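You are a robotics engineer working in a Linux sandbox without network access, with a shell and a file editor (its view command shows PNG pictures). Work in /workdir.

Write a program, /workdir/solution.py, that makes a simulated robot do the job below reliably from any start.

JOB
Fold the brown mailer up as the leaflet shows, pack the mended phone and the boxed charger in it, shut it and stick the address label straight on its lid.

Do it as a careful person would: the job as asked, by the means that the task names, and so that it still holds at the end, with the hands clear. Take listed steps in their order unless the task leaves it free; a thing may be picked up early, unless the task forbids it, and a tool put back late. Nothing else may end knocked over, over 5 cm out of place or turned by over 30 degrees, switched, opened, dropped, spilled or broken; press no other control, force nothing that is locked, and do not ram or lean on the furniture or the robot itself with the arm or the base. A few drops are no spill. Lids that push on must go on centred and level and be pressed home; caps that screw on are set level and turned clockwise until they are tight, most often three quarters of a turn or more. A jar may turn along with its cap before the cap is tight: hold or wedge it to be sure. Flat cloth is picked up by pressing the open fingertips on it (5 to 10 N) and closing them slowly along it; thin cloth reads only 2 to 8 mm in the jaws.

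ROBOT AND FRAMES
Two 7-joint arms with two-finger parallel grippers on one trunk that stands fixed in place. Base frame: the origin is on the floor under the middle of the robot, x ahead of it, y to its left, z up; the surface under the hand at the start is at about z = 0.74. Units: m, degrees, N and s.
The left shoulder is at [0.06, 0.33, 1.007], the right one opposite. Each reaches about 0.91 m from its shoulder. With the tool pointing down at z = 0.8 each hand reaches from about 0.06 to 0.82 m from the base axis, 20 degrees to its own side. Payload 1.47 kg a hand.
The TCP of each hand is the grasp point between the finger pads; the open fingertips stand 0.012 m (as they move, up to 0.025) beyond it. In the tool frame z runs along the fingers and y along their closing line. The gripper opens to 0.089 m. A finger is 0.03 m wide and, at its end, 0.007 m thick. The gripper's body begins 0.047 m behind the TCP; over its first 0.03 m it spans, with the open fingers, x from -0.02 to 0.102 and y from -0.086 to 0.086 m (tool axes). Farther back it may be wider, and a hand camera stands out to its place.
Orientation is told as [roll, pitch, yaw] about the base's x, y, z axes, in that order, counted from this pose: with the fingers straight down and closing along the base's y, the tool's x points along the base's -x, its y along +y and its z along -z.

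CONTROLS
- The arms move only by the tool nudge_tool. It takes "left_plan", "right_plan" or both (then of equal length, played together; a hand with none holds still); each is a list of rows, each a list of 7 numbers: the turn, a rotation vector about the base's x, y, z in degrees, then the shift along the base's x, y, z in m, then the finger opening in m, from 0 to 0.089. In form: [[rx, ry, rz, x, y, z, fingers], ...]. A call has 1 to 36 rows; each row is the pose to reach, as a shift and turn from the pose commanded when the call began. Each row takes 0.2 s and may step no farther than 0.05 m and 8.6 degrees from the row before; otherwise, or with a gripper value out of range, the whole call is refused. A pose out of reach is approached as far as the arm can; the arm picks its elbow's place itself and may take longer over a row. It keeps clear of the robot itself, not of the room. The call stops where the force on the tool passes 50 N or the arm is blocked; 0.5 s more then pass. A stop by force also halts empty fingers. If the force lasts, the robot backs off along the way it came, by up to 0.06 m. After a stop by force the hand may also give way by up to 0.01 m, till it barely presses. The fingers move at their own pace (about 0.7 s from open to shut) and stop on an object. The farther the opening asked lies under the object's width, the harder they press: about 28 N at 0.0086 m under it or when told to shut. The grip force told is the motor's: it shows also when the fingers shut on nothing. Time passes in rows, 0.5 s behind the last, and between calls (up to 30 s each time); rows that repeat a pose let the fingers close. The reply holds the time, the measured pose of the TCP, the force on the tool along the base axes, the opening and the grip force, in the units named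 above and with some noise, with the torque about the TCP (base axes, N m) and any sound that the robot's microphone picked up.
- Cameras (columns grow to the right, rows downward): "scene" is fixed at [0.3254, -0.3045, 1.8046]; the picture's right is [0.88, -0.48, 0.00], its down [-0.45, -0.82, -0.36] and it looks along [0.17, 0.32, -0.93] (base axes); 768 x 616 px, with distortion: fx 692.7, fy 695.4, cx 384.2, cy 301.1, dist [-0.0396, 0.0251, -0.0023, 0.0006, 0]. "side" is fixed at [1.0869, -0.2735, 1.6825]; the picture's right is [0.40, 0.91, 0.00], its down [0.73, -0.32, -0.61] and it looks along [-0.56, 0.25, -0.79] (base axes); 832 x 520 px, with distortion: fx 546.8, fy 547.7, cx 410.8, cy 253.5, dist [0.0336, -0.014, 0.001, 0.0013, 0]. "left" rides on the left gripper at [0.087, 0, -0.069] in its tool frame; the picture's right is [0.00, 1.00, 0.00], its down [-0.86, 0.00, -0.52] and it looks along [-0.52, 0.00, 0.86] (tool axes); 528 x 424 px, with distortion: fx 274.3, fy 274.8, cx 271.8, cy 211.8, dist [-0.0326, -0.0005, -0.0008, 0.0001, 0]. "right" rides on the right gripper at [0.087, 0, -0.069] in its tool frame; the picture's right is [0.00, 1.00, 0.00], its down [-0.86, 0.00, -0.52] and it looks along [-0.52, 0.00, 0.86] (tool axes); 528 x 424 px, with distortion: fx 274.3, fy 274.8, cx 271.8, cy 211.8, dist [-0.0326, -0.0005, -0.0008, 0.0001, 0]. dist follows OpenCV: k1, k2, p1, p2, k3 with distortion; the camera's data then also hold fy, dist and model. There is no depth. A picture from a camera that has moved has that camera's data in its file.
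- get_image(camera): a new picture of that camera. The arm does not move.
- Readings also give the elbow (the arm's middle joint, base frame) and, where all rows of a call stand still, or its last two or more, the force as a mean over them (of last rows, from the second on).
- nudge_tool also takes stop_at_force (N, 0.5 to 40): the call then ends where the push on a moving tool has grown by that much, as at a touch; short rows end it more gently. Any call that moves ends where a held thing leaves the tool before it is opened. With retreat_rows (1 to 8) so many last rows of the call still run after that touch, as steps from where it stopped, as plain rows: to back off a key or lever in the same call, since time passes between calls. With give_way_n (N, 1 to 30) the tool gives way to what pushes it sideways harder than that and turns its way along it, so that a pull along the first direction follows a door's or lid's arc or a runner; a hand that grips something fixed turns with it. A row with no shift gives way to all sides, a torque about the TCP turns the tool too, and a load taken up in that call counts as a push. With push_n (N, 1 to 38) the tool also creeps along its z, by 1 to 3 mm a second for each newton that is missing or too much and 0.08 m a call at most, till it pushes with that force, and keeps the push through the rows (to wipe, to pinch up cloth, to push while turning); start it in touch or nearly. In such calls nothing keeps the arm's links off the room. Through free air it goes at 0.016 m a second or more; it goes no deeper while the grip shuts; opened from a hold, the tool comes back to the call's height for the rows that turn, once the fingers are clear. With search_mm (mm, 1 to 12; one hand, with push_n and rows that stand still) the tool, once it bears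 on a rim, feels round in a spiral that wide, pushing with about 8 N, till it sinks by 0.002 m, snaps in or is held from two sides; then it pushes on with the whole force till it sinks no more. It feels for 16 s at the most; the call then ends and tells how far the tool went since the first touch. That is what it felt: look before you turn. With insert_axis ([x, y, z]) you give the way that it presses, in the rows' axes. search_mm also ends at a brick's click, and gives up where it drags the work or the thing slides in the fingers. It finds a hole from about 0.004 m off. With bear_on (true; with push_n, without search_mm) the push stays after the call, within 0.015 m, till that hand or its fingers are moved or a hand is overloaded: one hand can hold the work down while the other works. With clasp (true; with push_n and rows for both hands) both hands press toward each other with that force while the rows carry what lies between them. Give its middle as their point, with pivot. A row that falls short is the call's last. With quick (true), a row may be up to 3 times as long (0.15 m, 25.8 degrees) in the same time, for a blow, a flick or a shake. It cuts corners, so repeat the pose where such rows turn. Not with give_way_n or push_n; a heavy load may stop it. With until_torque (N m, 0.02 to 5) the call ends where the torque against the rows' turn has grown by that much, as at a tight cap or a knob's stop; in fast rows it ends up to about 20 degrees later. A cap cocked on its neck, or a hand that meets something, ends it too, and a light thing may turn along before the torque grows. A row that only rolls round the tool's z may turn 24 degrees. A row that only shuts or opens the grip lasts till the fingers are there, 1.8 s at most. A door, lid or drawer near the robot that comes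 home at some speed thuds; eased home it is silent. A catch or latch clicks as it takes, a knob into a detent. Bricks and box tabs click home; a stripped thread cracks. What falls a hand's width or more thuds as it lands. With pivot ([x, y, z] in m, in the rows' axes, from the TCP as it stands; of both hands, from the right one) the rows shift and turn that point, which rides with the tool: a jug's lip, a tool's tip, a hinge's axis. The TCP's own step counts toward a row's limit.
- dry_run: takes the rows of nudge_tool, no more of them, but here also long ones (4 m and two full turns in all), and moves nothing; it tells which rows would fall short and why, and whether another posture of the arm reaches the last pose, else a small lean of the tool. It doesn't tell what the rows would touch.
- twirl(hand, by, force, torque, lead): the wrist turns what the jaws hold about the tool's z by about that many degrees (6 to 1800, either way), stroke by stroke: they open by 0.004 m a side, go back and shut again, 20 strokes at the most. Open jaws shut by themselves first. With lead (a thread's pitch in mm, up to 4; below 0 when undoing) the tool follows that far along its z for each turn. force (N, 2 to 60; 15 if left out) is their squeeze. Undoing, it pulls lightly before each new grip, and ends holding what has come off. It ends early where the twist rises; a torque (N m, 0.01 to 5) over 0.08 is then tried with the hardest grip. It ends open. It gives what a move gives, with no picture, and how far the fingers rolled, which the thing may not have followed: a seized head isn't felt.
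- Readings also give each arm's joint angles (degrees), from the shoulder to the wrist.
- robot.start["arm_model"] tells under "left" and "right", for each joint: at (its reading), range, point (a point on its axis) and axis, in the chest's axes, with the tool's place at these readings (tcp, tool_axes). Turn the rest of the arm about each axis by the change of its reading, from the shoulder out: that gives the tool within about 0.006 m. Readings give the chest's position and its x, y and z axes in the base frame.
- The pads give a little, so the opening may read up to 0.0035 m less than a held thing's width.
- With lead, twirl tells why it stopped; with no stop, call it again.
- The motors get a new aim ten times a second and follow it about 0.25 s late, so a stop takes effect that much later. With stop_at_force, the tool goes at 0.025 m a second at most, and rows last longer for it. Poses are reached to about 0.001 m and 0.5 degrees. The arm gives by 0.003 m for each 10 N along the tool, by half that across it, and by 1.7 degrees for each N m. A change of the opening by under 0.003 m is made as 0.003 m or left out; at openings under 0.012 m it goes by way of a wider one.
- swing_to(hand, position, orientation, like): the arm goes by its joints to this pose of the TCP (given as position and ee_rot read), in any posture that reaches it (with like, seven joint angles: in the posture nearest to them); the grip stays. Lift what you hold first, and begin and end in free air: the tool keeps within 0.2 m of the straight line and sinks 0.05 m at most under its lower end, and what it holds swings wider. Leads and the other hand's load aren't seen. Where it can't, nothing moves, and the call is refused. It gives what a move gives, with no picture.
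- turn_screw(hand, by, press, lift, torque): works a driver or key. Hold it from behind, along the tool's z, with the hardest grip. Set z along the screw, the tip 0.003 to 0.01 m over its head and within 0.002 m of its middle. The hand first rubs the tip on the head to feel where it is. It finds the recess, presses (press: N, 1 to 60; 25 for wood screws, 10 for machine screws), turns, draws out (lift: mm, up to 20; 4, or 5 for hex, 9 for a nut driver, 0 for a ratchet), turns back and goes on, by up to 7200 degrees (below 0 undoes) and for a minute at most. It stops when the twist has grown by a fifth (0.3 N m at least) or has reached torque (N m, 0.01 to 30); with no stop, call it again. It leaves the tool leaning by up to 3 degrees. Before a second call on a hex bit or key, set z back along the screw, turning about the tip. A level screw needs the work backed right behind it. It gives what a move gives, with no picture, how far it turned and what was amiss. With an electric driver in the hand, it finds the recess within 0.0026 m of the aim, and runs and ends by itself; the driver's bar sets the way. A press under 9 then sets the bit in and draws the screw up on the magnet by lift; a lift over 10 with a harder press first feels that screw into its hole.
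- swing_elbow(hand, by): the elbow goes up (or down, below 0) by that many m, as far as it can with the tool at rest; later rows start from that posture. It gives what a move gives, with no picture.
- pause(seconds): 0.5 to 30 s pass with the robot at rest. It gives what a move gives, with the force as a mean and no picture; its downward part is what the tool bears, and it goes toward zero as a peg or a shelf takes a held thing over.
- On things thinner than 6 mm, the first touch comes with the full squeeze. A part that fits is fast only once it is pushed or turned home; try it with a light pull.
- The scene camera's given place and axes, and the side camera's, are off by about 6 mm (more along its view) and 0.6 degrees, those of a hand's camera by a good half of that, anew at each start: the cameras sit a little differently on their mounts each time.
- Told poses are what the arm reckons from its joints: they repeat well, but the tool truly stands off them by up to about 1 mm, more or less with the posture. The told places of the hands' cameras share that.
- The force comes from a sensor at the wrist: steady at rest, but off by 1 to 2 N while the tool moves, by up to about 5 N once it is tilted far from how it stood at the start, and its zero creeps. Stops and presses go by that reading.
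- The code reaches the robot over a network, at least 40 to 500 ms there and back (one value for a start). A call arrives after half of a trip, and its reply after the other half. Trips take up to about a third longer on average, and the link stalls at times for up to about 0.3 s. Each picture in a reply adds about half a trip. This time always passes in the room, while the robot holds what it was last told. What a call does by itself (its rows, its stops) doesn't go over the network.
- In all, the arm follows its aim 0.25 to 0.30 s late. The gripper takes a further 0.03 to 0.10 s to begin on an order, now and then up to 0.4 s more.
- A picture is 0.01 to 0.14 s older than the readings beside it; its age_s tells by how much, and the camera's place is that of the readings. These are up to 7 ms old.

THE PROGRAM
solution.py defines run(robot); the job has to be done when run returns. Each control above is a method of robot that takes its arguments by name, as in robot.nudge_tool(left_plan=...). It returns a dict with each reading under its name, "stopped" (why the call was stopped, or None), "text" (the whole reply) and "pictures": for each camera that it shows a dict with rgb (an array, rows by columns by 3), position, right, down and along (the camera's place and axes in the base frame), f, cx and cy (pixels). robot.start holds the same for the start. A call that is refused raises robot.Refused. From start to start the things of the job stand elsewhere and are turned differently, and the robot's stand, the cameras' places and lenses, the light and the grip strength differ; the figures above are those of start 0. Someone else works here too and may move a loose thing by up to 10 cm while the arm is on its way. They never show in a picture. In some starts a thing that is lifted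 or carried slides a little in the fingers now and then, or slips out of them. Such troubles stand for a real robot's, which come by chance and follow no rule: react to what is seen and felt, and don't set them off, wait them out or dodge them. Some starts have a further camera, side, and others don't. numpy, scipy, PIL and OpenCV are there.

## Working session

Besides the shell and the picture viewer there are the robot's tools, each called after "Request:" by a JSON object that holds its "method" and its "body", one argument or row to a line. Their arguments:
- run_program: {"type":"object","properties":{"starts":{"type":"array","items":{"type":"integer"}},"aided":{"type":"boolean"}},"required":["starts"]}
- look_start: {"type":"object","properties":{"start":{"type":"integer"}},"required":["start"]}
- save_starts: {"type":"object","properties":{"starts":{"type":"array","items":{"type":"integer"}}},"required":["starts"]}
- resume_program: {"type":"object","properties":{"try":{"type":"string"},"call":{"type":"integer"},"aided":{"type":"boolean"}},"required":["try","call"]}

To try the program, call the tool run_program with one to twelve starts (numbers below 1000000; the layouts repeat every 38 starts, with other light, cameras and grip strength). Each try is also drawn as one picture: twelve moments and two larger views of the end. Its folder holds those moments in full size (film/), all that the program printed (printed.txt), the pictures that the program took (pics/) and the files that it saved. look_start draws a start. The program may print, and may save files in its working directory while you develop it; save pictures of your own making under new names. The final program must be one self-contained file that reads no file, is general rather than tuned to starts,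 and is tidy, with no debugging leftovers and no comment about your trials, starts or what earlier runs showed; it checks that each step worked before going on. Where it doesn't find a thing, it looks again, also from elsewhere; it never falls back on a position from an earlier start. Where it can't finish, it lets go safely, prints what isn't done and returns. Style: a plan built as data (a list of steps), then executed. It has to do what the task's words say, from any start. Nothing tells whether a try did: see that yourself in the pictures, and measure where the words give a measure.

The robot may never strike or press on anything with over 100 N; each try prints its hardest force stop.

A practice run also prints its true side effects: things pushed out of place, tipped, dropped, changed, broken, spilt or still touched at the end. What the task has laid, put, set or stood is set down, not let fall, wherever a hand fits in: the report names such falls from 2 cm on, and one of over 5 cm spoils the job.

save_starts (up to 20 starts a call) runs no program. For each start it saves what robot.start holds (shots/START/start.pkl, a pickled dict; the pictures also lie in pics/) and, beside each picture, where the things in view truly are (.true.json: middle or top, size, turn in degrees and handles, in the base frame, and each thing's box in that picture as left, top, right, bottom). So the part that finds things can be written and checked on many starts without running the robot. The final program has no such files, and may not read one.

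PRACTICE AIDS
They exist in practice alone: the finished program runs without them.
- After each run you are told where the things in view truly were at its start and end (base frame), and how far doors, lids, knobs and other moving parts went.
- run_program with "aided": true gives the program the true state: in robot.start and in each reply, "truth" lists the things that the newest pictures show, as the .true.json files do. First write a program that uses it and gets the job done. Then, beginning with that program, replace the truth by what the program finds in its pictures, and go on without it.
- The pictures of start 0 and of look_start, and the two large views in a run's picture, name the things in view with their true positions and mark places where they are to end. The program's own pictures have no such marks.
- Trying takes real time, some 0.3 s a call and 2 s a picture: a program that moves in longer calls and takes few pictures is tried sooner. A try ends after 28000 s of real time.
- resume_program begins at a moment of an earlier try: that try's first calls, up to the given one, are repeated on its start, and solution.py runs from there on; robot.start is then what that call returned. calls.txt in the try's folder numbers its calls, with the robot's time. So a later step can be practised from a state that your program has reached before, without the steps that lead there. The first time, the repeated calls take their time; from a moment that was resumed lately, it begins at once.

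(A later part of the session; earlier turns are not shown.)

View /workdir/dev/m.png

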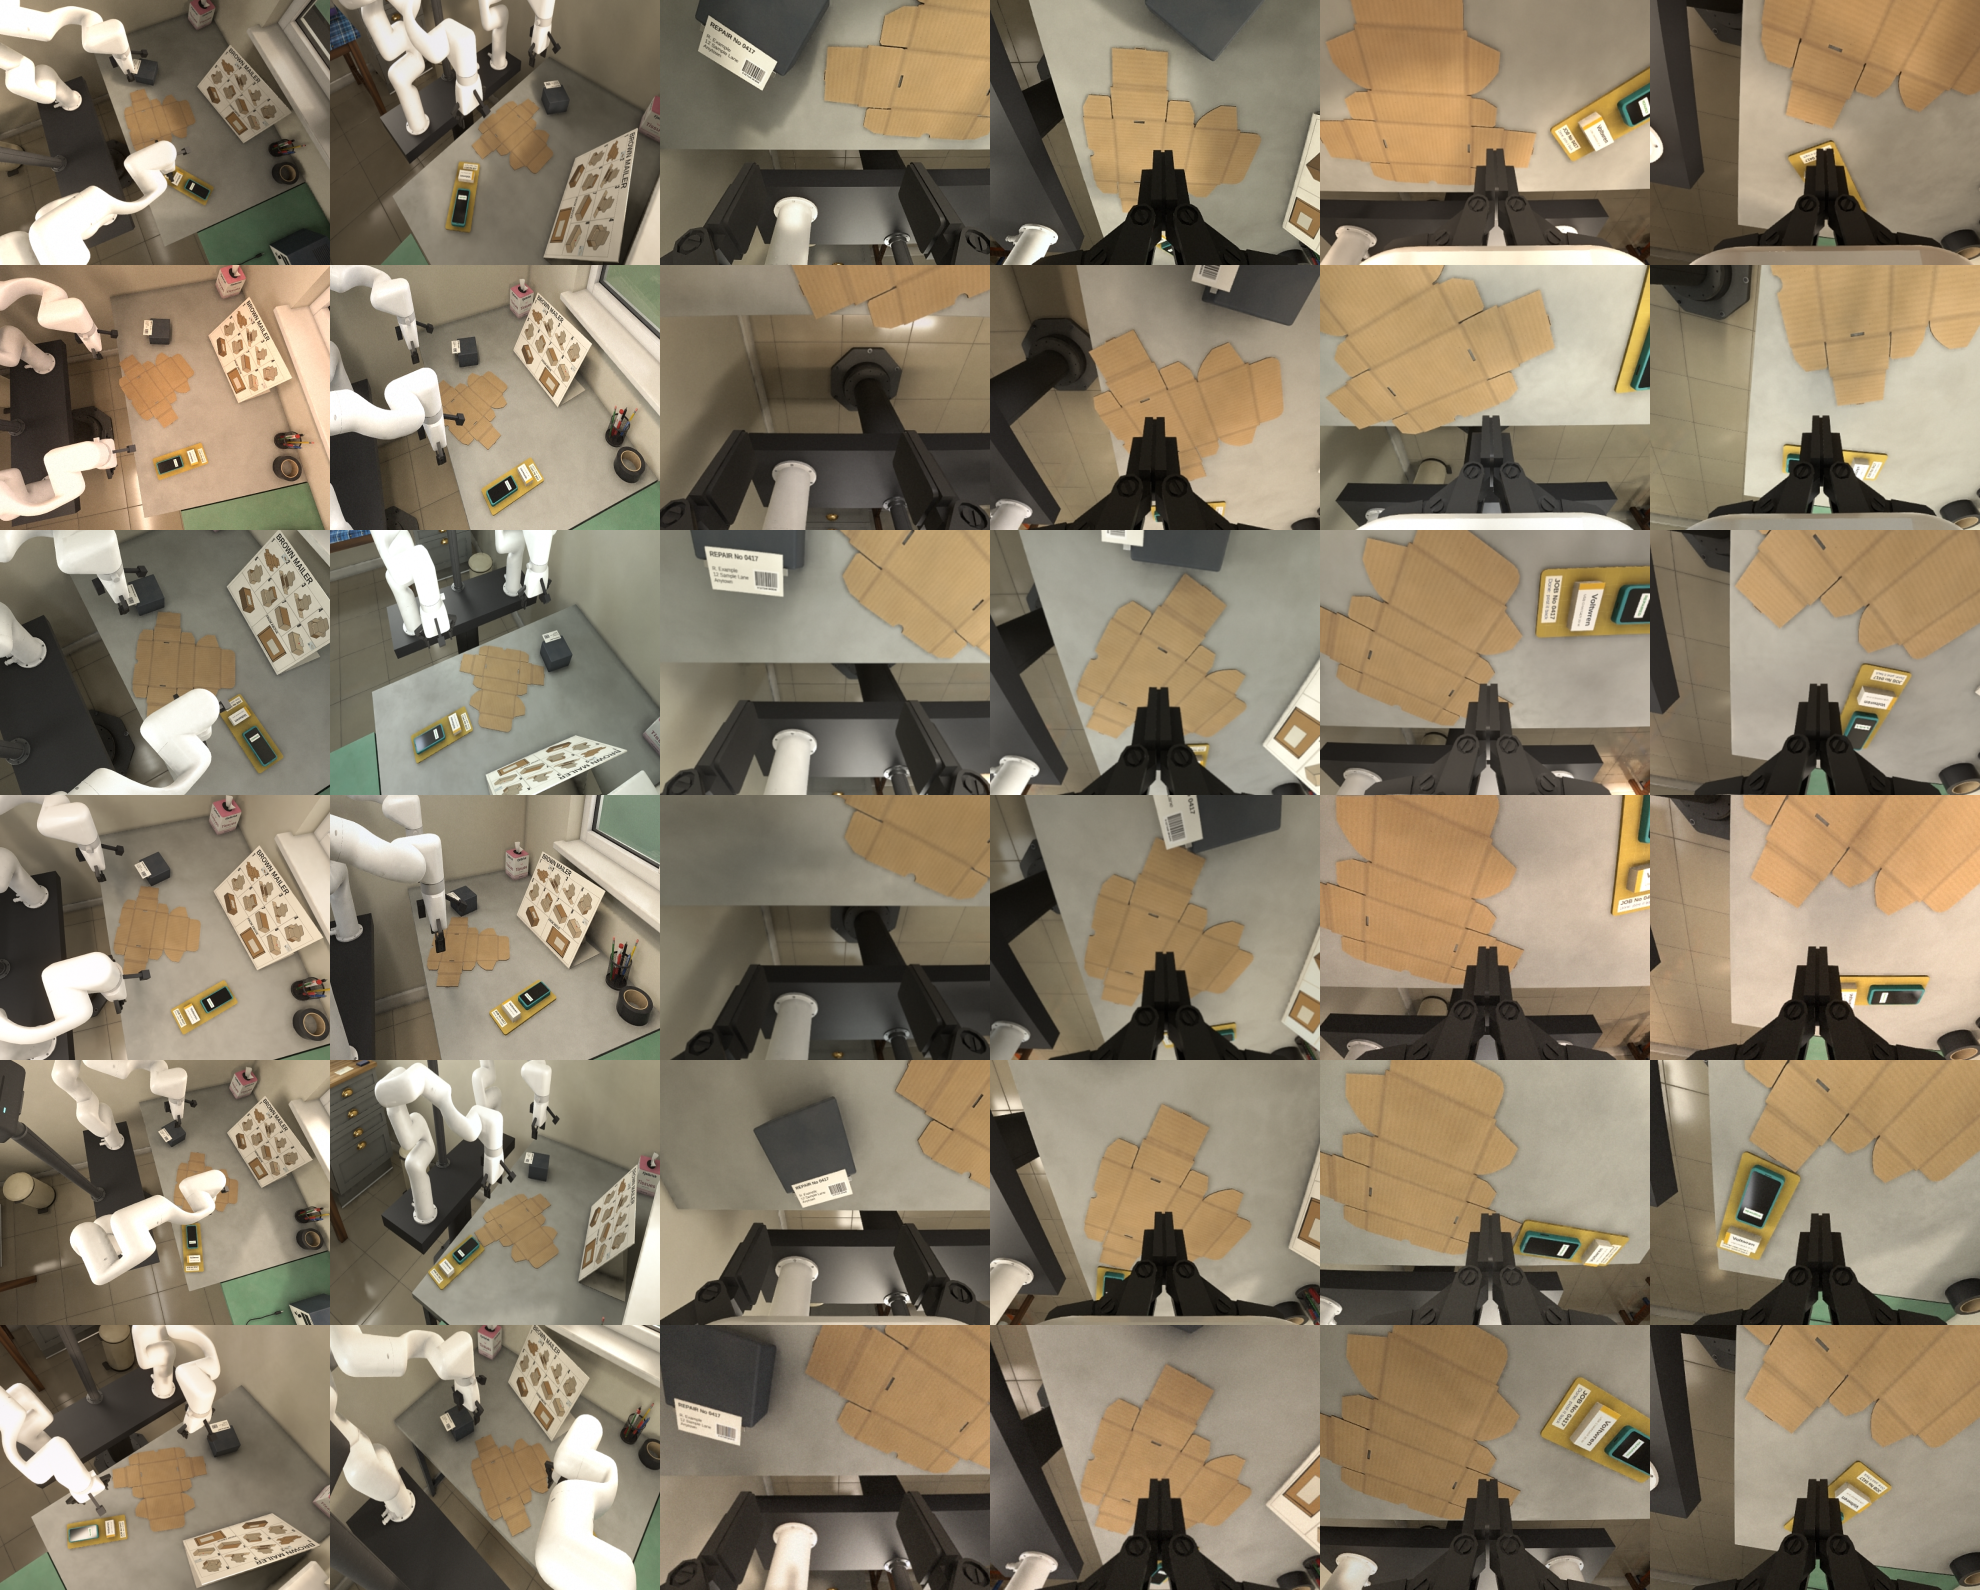

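```bash
cd /workdir; ls; ls dev; cat dev/mk; cat dev/mo.py
```

```text
dev
pics
runs
shots
solution.py
start0
am.py
base.py
e1.py
e10.py
e2.py
e3.py
e3b.py
e4.py
e5.py
e6.py
e7.py
e8.py
e9.py
edge0.py
edges.json
fake.py
geo.py
kin.py
labik.py
lay.py
leaf.png
lib.py
m.png
mk
mm.py
mo.py
mont.py
o.py
o2.py
s1.py
s2.py
s3.py
summ.py
t1.py
t2.py
x.py
x069.py
#!/bin/sh
cd /workdir; cat dev/mo.py dev/s1.py dev/s2.py dev/s3.py dev/am.py dev/x.py > solution.py; python3 -c "compile(open('solution.py').read(),'s','exec')"; date
import numpy as np, cv2, time, re
from collections import namedtuple
from scipy.spatial.transform import Rotation as Rot
TABLE=740.0
X,Y,Z=np.eye(3)
DOWN=np.diag([-1.,1.,-1.])
HAND={1:'left',-1:'right'}
def rot(axis,deg): return Rot.from_rotvec(np.asarray(axis,float)*np.radians(deg)).as_matrix()
def cosd(a): return np.cos(np.radians(a))
def sind(a): return np.sin(np.radians(a))
def tip_reach(g): return np.interp(g,[0,4,15,30,50,70,89],[24.1,24.5,25.2,24.8,22.9,18.7,12.3])
# pose vector: tip x,y,z (mm), yaw, lean toward x, lean toward y (deg), opening (mm)
def attitude(q): return rot([-q[5],q[4],0],1)@rot(Z,q[3])@DOWN
def tcp(q):
    R=attitude(q); return q[:3]-R[:,2]*tip_reach(q[6]),R
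def angle(A,B): return np.degrees(Rot.from_matrix(A@B.T).magnitude())
def pose_like(q,tip,R):
    q=q.copy(); q[:3]=tip; u=-R[:,2]
    q[4:6]=u[:2]/max(np.hypot(*u[:2]),1e-9)*np.degrees(np.arccos(np.clip(u[2],-1,1)))
    M=rot([-q[5],q[4],0],-1)@R@DOWN; q[3]+=(np.degrees(np.arctan2(M[1,0],M[0,0]))-q[3]+180)%360-180
    return q
def turned(q,about,axis,deg):
    M=rot(axis,deg); return pose_like(q,about+M@(q[:3]-about),M@attitude(q))
class Frame:
    def __init__(s,x,y,yaw): s.o=np.array([x,y,TABLE]); s.yaw=yaw; s.R=rot(Z,yaw)
    def p(s,u): return s.o+np.asarray(u,float)@s.R.T
    def inv(s,p): return (np.asarray(p)-s.o)@s.R
    def pose(s,side,at,yaw=0,lean=(0,0),grip=0,off=(0,0,0)):
        """given for the left hand; mirrored for side -1.  off: tool point that is put at 'at'"""
        l=s.R[:2,:2]@[lean[0],side*lean[1]]
        q=np.array([0,0,0,180+side*(yaw-180)+s.yaw,*l,grip],float)
        q[:3]=s.p([at[0],side*at[1],at[2]])-attitude(q)@[off[0],side*off[1],off[2]]
        return q
HULL=np.array([(0,0,24),(0,60,-38),(0,-60,-38),(110,0,-70),(110,0,-104),(-62,0,-84),(38,52,-51),(-38,52,-51),(38,-52,-51),(-38,-52,-51)],float)
class Arms:
    def __init__(s,robot):
        s.r=robot; s.now=robot.start; s.q={}; s.aim={}; s.F=Frame(0,0,0)
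        for h in HAND:
            s.q[h]=np.zeros(7)
            s.q[h][6]=min(89,1000*s.now[HAND[h]+'_opening'])
            s.q[h][6]*=s.q[h][6]>4; s.q[h][3]=180; s.sync(h)
    def measured(s,h): return 1000*np.array(s.now[HAND[h]+'_position']),Rot.from_euler('xyz',s.now[HAND[h]+'_ee_rot'],degrees=True).as_matrix()@DOWN
    def opening(s,h): return 1000*s.now[HAND[h]+'_opening']
    def force(s,h): return np.array(s.now[HAND[h]+'_ft_force'])
    def tip(s,h):
        p,R=s.measured(h); return p+R[:,2]*tip_reach(s.opening(h))
    def sync(s,h):
        p,R=s.aim[h]=s.measured(h); s.q[h]=pose_like(s.q[h],p+R[:,2]*tip_reach(s.q[h][6]),R)
    def move(s,ways,step=40,turn=7.5,hold=0,carry=False,**kw):
        n=max(map(len,ways.values())); cur={h:s.q[h] for h in ways}; rows=[]
        for i in range(n):
            to={h:np.array(w[min(i,len(w)-1)],float) for h,w in ways.items()}
            need=max(max(np.linalg.norm(tcp(to[h])[0]-tcp(cur[h])[0])/step,np.linalg.norm(to[h][3:6]-cur[h][3:6])/turn) for h in ways)
            k=max(1,int(np.ceil(need-1e-6)))
            rows+=[{h:cur[h]+(to[h]-cur[h])*j/k for h in ways} for j in range(1,k+1)]; cur=to
        rows+=[rows[-1]]*hold
        while rows:
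            n=next((i for i,r in enumerate(rows[:36]) if any(angle(attitude(r[h]),s.aim[h][1])>170 for h in ways)),36)
            part,rows=rows[:n],rows[n:]; plans={}
            for h in ways:
                p0,R0=s.aim[h]
                plans[HAND[h]+'_plan']=[[*np.degrees(Rot.from_matrix(tcp(r[h])[1]@R0.T).as_rotvec()).tolist(),*((tcp(r[h])[0]-p0)/1000).tolist(),float(np.clip(r[h][6],0,89))/1000] for r in part]
            s.now=s.r.nudge_tool(**plans,**kw); why=s.now['stopped'] or ''
            for h in ways: s.q[h]=part[-1][h]; s.aim[h]=tcp(s.q[h])
            notes=[l for l in s.now['text'].split('\n') if not l.startswith(('clock','left_','right_','chest','left joints','right joints','stopped in row','stops so far','hardest'))]
            if notes: print('  note:',str(notes)[:300])
            if s.now['left_elbow'][1]>.42: print('  ELBOW',s.now['left_elbow'])
            short=any('short' in l for l in notes)
            if why or short or 'push_n' in kw:
                for h in ways: s.sync(h)
            if 'left the tool' in why and not carry:
                rest=part[int(re.search(r'row (\d+)',why).group(1))-1:]+rows
                return s.move({h:[r[h] for r in rest] for h in ways},step,turn,**kw)
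            if why or short:
                if why and 'as was asked' not in why: print('  stopped:',why[:200])
                if 'blocked' in why or 'limit' in why: raise RuntimeError(why)
                return False
        return True
    def chain(s,h,joints):
        m=s.r.start['arm_model'][HAND[h]]; R=np.eye(3); t=np.array(s.r.start['chest position'],float); axes=[]; points=[]
        for axis,point,at,j in zip(np.array(m['axis']),np.array(m['point']),m['at'],joints):
            axes.append(R@axis); points.append(R@point+t)
            M=rot(axis/np.linalg.norm(axis),j-at); t=t+R@(point-M@point); R=R@M
        return R@m['tcp']+t,R@np.array(m['tool_axes']).T,np.array(axes),np.array(points)
    def posture(s,h,q):
        p,R=tcp(q); free=[0,1,3,4,5,6]; found=[]
        for j5 in (0,90,-90):
            j=np.array([20,10,0,130,j5,50,0.])
            for _ in range(60):
                at,M,axes,points=s.chain(h,j); e=np.r_[p/1000-at,.2*Rot.from_matrix(R@M.T).as_rotvec()]
                if np.abs(e).max()<1e-3: break
                J=np.vstack([np.cross(axes,at-points).T,.2*axes.T])[:,free]
                d=J.T@np.linalg.solve(J@J.T+1e-4*np.eye(6),e)
                j[free]+=np.degrees(d)*min(1,.4/np.abs(d).max())
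                j[[4,6]]=(j[[4,6]]+180)%360-180; j[[3,5]]=np.clip(j[[3,5]],(20,2),178)
            found.append((round(np.abs(e).max(),2),abs(j[4]),j.tolist()))
        return min(found)[2]
    def swing(s,h,q,detour=True):
        q=np.append(q[:6],s.q[h][6]); p,R=tcp(q); j0=np.array(s.now[HAND[h]+'_joint angles']); t0=s.now['clock']
        like=s.posture(h,q)
        try: s.now=s.r.swing_to(hand=HAND[h],position=(p/1000).tolist(),orientation=Rot.from_matrix(R@DOWN).as_euler('xyz',degrees=True).tolist(),like=like)
        except s.r.Refused:
            if not detour: raise
            print('  detour'); s.swing(h,W.pose(h,(430,230,200),180),False); return s.swing(h,q,False)
        s.q[h]=q; s.aim[h]=p,R
        j1=np.array(s.now[HAND[h]+'_joint angles']); P=[];E=[]
        for t in np.linspace(0,1,12):
            at,M,_,pt=s.chain(h,j0+(j1-j0)*t); P.append(s.F.inv(1000*at+HULL@M.T)); E.append(pt[3,1]*h)
        P=np.concatenate(P); low=P[P[:,2]<225]
        print('  swing',HAND[h][0],'%.1fs'%(s.now['clock']-t0),np.round(j1).astype(int),'off%.0f'%np.abs(j1-like).max(),'err%.1f'%np.linalg.norm(s.measured(h)[0]-p),'zmin%.0f'%P[:,2].min(),'lidzone',int(((low[:,0]>40)&(np.abs(low[:,1])<140)).sum()),'elb%.2f'%max(E),s.now['stopped'] or '')
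    def shifted(s,h,d=(0,0,0),grip=None):
        q=s.q[h].copy(); q[:3]+=d
        if grip is not None: q[6]=grip
        return q
    def reach(s,h,way,**kw):
        s.move({h:way},hold=1,**kw); s.sync(h)
    def press(s,h,q,force=20):
        hover=q.copy(); hover[2]+=4
        s.reach(h,[hover]); s.move({h:[s.shifted(h)]},hold=6,push_n=force,bear_on=True,insert_axis=[0,0,-1])
    def lift(s,h,by=30):
        s.move({h:[s.shifted(h,(0,0,by))]},step=15,hold=1); s.sync(h)
    def look(s,cam):
        s.img=s.r.get_image(camera=cam); return s.img['pictures'][cam]
    def adopt(s,h,yaw):
        s.q[h][3]=180+h*(yaw-180); s.sync(h)
    def rep(s,tag=''):
        print(tag,*['| %s %.0f %.0f %.0f F%.1f %.1f %.1f o%.1f'%(HAND[h][0],*s.F.inv(s.tip(h)),*s.force(h),s.opening(h)) for h in HAND])
    def joints(s): print('   J',*[np.round(s.now[HAND[h]+'_joint angles']).astype(int) for h in HAND])
def lowest(q):
    c=np.array([[x,sy*(q[6]/2+y),0] for x in(-15,15) for sy in(-1,1) for y in(0,6.5)])
    return (c@attitude(q).T)[:,2].min()
def on(q,z):
    q=q.copy(); q[2]=TABLE+z-lowest(q); return q
def up(q,d):
    q=q.copy(); q[2]+=d; return q
def at_z(q,z):
    q=q.copy(); q[2]=TABLE+z; return q
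def things(r): return {t['name']:t for t in r.get('truth',[])}
SH={'front wall':'F','back wall':'B','lid':'lid','tuck flap':'tuck','left front ear':'lfe','right front ear':'rfe','left back ear':'lbe','right back ear':'rbe','left outer wall':'lo','left wall top':'lt','left inner wall':'li','right outer wall':'ro','right wall top':'rt','right inner wall':'ri','left lid wing':'lw','right lid wing':'rw'}
def true_frame(T):
    m=T['brown mailer']; yaw=m['yaw']+90
    pts=[(T['brown mailer '+k]['pivot'][:2],v) for k,v in (('left outer wall',(0,.0933)),('right outer wall',(0,-.0933)),('front wall',(-.0515,0)),('back wall',(.0515,0))) if 'brown mailer '+k in T]+[(m['centre'][:2],(0,0))]
    A=np.array([p for p,_ in pts]); B=np.array([v for _,v in pts])
    if np.ptp(B,axis=0).max()>0.15:
        a=A-A.mean(0); c=B-B.mean(0); yaw=np.degrees(np.arctan2((c[:,0]*a[:,1]-c[:,1]*a[:,0]).sum(),(a*c).sum()))
    o=1000*(A.mean(0)-rot(Z,yaw)[:2,:2]@B.mean(0))
    return Frame(o[0],o[1],yaw)
def state(a,tag='',cams=('side',),frame=True):
    T={}
    for c in cams:
        a.look(c); T.update(things(a.img))
    m=T.get('brown mailer',{})
    if frame and m: a.F=true_frame(T)
    a.A={v:T['brown mailer '+k]['now'] for k,v in SH.items() if 'brown mailer '+k in T}; a.T=T
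    if tag: print('##',tag,m.get('centre'),m.get('yaw'),m.get('tilt'),' '.join('%s=%.0f'%kv for kv in a.A.items() if abs(kv[1])>1.5))
    return a.F
W=Frame(0,0,0)
```

```bash
cd /workdir; cat dev/s1.py; cat dev/s2.py
```

```text
SV=42
def home(a,h): a.swing(h,W.pose(h,(430,230,230),180))
def park(a):
    for h in HAND: home(a,h)
def drag(a,goal,v=125):
    for i in range(4):
        F=state(a,'drag')
        if abs(F.o[0]-goal.o[0])<3 and abs(F.yaw-goal.yaw)<1: break
        P=lambda F,h:F.pose(h,(20,v,3),180,grip=0)
        a.move({h:[up(P(F,h),100*(i==0)+20),up(P(F,h),4)] for h in HAND},hold=1)
        a.move({h:[a.shifted(h)] for h in HAND},hold=4,push_n=6)
        n=int(max(np.hypot(*(F.o-goal.o)[:2]),abs(F.yaw-goal.yaw)*2.2)/6)+1
        def Q(t,h):
            q=P(Frame(*(F.o+(goal.o-F.o)*t)[:2],F.yaw+(goal.yaw-F.yaw)*t),h); q[2]=a.q[h][2]; return q
        a.move({h:[Q(t,h) for t in np.linspace(0,1.1,n+1)[1:]] for h in HAND},hold=1,push_n=6)
        a.move({h:[a.shifted(h,(0,0,25))] for h in HAND},hold=1)
        for h in HAND: a.sync(h)
def arc(c,r,angles,sign=1,n=0):
    """points at r from the crease c=(u,z); angle 0 along sign*u; n outward of the panel"""
    return [(c[0]+sign*(r*cosd(t)+n*sind(t)),c[1]+r*sind(t)-n*cosd(t)) for t in angles]
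def scoop(F,h,u,v,z,yaw=175,side=0): return F.pose(h,(u,v,z),yaw,(-45,side),off=(15,0,0))
def raise_base(a):
    F=a.F
    hold=on(F.pose(-1,(92,50,3),180,(10,0),50),3)
    S=lambda u,z:scoop(a.F,1,u,SV,z)
    a.move({h:[at_z(a.q[h],110)] for h in HAND}); a.swing(1,S(-70,110))
    a.move({-1:[up(hold,100),up(hold,20)],1:[S(-110,60),S(-125,30)]})
    a.press(-1,hold,20); a.rep('hold'); state(a,'held')
    a.reach(1,[S(-125,-17)]); a.move({1:[S(-99,-17)]},hold=1)
    a.move({1:[S(*p) for p in arc((51.5,1.5),148,np.arange(0,96,5),-1,1.5)]},step=15,hold=1); a.rep('raised'); a.joints()
    a.move({1:[S(*p) for p in arc((51.5,1.5),148,np.arange(90,29,-6),-1,1.5)]+[S(-125,70)]},step=20); state(a,'up',frame=False)
def lay_base(a):
    a.lift(-1,30)
    P=lambda u,z:a.F.pose(-1,(u,50,z),180)
    a.move({-1:[P(92,150)]+[P(*p) for p in arc((51.5,1.5),85,np.arange(60,4,-5),-1,-8)],1:[a.q[1],scoop(a.F,1,-125,SV,30)]},step=20,hold=1); a.lift(-1,40); state(a,'laid')
def bend_back(a):
    F=a.F
    hold=on(F.pose(1,(-30,-20,3),-85,(-55,0)),3)
    a.move({-1:[at_z(a.q[-1],150),F.pose(-1,(40,170,190),180)],1:[at_z(a.q[1],110),scoop(F,1,-70,SV,115)]})
    a.swing(-1,F.pose(-1,(150,104,200),270)); a.swing(1,F.pose(1,(-50,20,130),-85,(-55,0)))
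    a.move({1:[up(hold,40)]}); a.press(1,hold,22); a.rep('hold'); F=state(a,'held'); a.joints()
    def P(b,r=134,v=104): return F.pose(-1,(65.5+151*cosd(b),104,151*sind(b)-np.interp(b,(50,90),(32,17))) if b<90 else (59.5+r*cosd(b),v,r*sind(b)+2),270)
    a.reach(-1,[F.pose(-1,(200,104,150),270),F.pose(-1,(200,104,55),270)])
    a.move({-1:[P(b) for b in np.arange(37,130,4)]+[P(128,100,60),P(130,54,25)]},step=15,hold=1)
    B=lambda u,z:F.pose(-1,(u,25,z),270)
    a.move({-1:[B(25,43),B(15,30)]},step=12,hold=1)
    a.move({-1:[B(10,30)]},step=1,hold=6,push_n=28); a.rep('pressed'); state(a,'bent',frame=False); a.lid_up=1
    a.move({-1:[B(18,38),B(35,50),B(70,55),B(150,55),F.pose(-1,(150,104,130),270),F.pose(-1,(140,200,200),270),F.pose(-1,(0,210,200),270)]},step=20,hold=1); state(a,'free',frame=False)
def base_hold(a,h,u=16,v=50):
    F=a.F
    a.swing(h,F.pose(h,(-10,200,200),5)); F=state(a,'hold?')
    hold=on(F.pose(h,(u,v,3),5,(0,0),44),3)
    a.move({h:[F.pose(h,(-12,v,120),5,grip=44),F.pose(h,(-8,v,75),5,grip=44),up(hold,20)]}); a.press(h,hold,20); a.rep('hold'); state(a,'held')
def base_free(a,h):
    F=a.F; a.lift(h,25); a.move({h:[F.pose(h,(-10,40,75),5,grip=44),F.pose(h,(-15,50,120),5,grip=44),F.pose(h,(-15,200,180),5)]})
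def fold_front(a):
    F=a.F
    S=lambda u,z:scoop(a.F,1,u,SV,z)
    a.lift(1,25); a.move({1:[F.pose(1,(-70,20,130),-85,(-55,0))]}); a.swing(1,S(-75,115)); a.move({1:[S(-125,40)]})
    base_hold(a,-1)
    a.reach(1,[S(-125,-17)]); a.move({1:[S(-97,-17),S(-97,10)]},step=12)
    A=lambda angles:[S(*p) for p in arc((-51.5,1.5),50,angles,-1,2)]
    a.move({1:A(np.arange(25,134,6))},step=12,hold=1); a.rep('130')
    a.move({1:[a.shifted(1,(6,0,-5))]},step=1,hold=4,push_n=24,insert_axis=[0,0,-1]); a.rep('pressed'); state(a,'bent',frame=False)
    a.move({1:A([125,110,95,80,65])+[S(-110,70),S(-95,95),F.pose(1,(-70,110,130),175,(-20,0)),F.pose(1,(-20,200,180),180)]}); state(a,'free')
def slide(a,h,goal):
    for i in range(4):
        F=a.F; d=goal.o-F.o
        if abs(d[0])<2.5 and abs(d[1])<15 and abs(F.yaw-goal.yaw)<1: break
        if i==0: a.sync(h); a.move({h:[a.shifted(h)]},hold=5,push_n=9); F=state(a,'eased'); d=goal.o-F.o
        q=turned(a.q[h],F.o,Z,1.2*(goal.yaw-F.yaw)); q[:2]+=1.1*d[:2]
        a.move({h:[q]},step=4,turn=1,hold=2,push_n=9); state(a,'slid')
    a.move({h:[a.shifted(h)]},hold=6,push_n=14,bear_on=True,insert_axis=[0,0,-1]); state(a,'held')
def ears(a,h):
    F=a.F
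    def E(k,x,v,z=31,back=0): return F.pose(h,(k*(51.5-x),v,z),100+back,(-back,55-back/6),off=(15,0,0))
    a.swing(h,E(-1,40,190,160))
    for k,back in ((-1,0),(1,20)):
        way=[(-8,127),(10,124),(24,110,34),(34,91,38,back/4),(35,73,37,back*.6),(27,62,34,back),(15,56,31,back)]
        a.move({h:[E(k,-30,150,70 if k<0 else 35),E(k,-32,127)]},hold=1)
        a.move({h:[E(k,*p) for p in way]},step=10,hold=2); a.rep('ear'); state(a,'ear',frame=False)
        a.move({h:[E(k,*way[5]),E(k,35,74,35,back*.6),E(k,38,84,80,back*.6),E(k,38,150,80)]},step=20); state(a,'free',frame=False)
    a.move({h:[E(-1,40,190,160)]})
def square(a,h,swing=True):
    F=a.F
    P=lambda z,g,v=96,u=0:F.pose(h,(u,v,z),270,grip=g)
    if swing: a.swing(h,F.pose(h,(-10,200,200),270)); F=state(a,'over')
    a.reach(h,[F.pose(h,(-25,100,150),270,grip=58),F.pose(h,(-10,97,85),270,grip=58),P(70,58)])
    a.move({h:[P(52,58,97,-3)]},step=5,hold=1); a.rep('touch'); state(a,'touch',frame=False)
    a.move({h:[P(46,46,97,-3),P(41,34,96,-4)]},step=2,hold=2); a.rep('closed'); state(a,'closed',frame=False)
    a.move({h:[P(36,22,95,-4),P(33,16,92,-5)]},step=2,hold=2); a.rep('closed'); state(a,'closed',frame=False)
    a.move({h:[P(30,16,82,-5)]},step=2,hold=2); a.rep('in'); state(a,'in',frame=False)
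    a.sync(h); a.move({h:[a.shifted(h)]},hold=6,push_n=26,bear_on=True,insert_axis=[0,0,-1]); a.rep('bear'); state(a,'square')
def raise_flap(a,h):
    F=a.F
    S=lambda u,v,z:scoop(F,h,u,v,z,170,-14)
    a.swing(h,S(-30,150,135))
    a.reach(h,[S(-60,146,80),S(-66,146,30),S(-66,146,-17)])
    A=lambda angles:[S(-36,v,z-14) for v,z in arc((93.3,1.5),53,angles,1,6)]
    a.move({h:[S(-38,146,-17)]+A(np.arange(5,81,5))},step=10,hold=1); a.rep('flap'); state(a,'flap',frame=False); a.joints()
    a.move({h:A([70,55,40,25])+[S(-75,146,20),S(-75,140,80),S(-60,140,150)]},step=25); state(a,'free',frame=False)
def unsquare(a,h):
    F=a.F; a.sync(h)
    a.move({h:[a.shifted(h,(0,0,30)),F.pose(h,(-10,90,100),270,grip=16),F.pose(h,(-25,110,160),270),F.pose(h,(-20,200,200),270)]},step=25)
def roll(a,h):
    F=a.F; U=6
    def R(P,O):
        P,O=np.array(P,float),np.array(O,float); d=P-O
        return F.pose(h,(U,*(P+O)/2),180,(0,np.degrees(np.arctan2(d[1],-d[0]))),np.hypot(*d))
    top=lambda f,r=30:(93.3-r*sind(f),62.5+r*cosd(f))
    L=lambda v,z,lean,g:F.pose(h,(U,v+g/2*cosd(lean),z-g/2*sind(lean)),180,(0,lean),g)
    a.swing(h,L(215,150,40,0)); state(a,'entry',frame=False)
    a.move({h:[L(235,100,40,0),L(228,32,40,0)]})
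    a.move({h:[L(*p) for p in ((208,35,40,0),(196,56,42,0),(174,82,48,10),(152,99,54,25),(128,106,60,45),(104,96,60,45),(78,86,60,45))]},step=12,hold=1); a.rep('in'); state(a,'in',frame=False)
    a.move({h:[R(top(60),(95,45)),R(top(90),(95,45)),R(top(105),(95,41)),R(top(120),(95,39)),R(top(135,31),(95,38)),R(top(146,30),(95,38))]},step=6,turn=6,hold=1); a.rep('roll'); state(a,'roll',frame=False)
def lock(a,h):
    F=a.F
    C=lambda z,v,l=0,g=89,yaw=200,u=12:F.pose(h,(u,v,z),yaw,(0,l),g,off=(15,g/2,0))
    a.move({h:[C(37,77,0,30,180,22),C(37,77,0,55,185,20),C(34,77),C(22,78,-3),C(18,87,-7),C(15,94,-8)]},step=7,turn=4,hold=2); a.rep('lead'); state(a,'lead',frame=False)
    a.move({h:[C(-16,95,-8)]},step=3,hold=2); a.rep('locked'); state(a,'locked',frame=False)
    a.move({h:[C(-4,88,-4)]},step=4,hold=1); a.rep('hold')
def run(robot):
    a=Arms(robot); edge=EDGE
    park(a); drag(a,Frame(edge+80,0,0))
    raise_base(a); lay_base(a); bend_back(a); fold_front(a); slide(a,-1,Frame(edge+28,-20,0))
    ears(a,1); raise_flap(a,1); base_free(a,-1); base_hold(a,1,0,36); slide(a,1,Frame(edge+28,0,0))
    ears(a,-1); raise_flap(a,-1); base_free(a,1)
    square(a,1); roll(a,-1)
```

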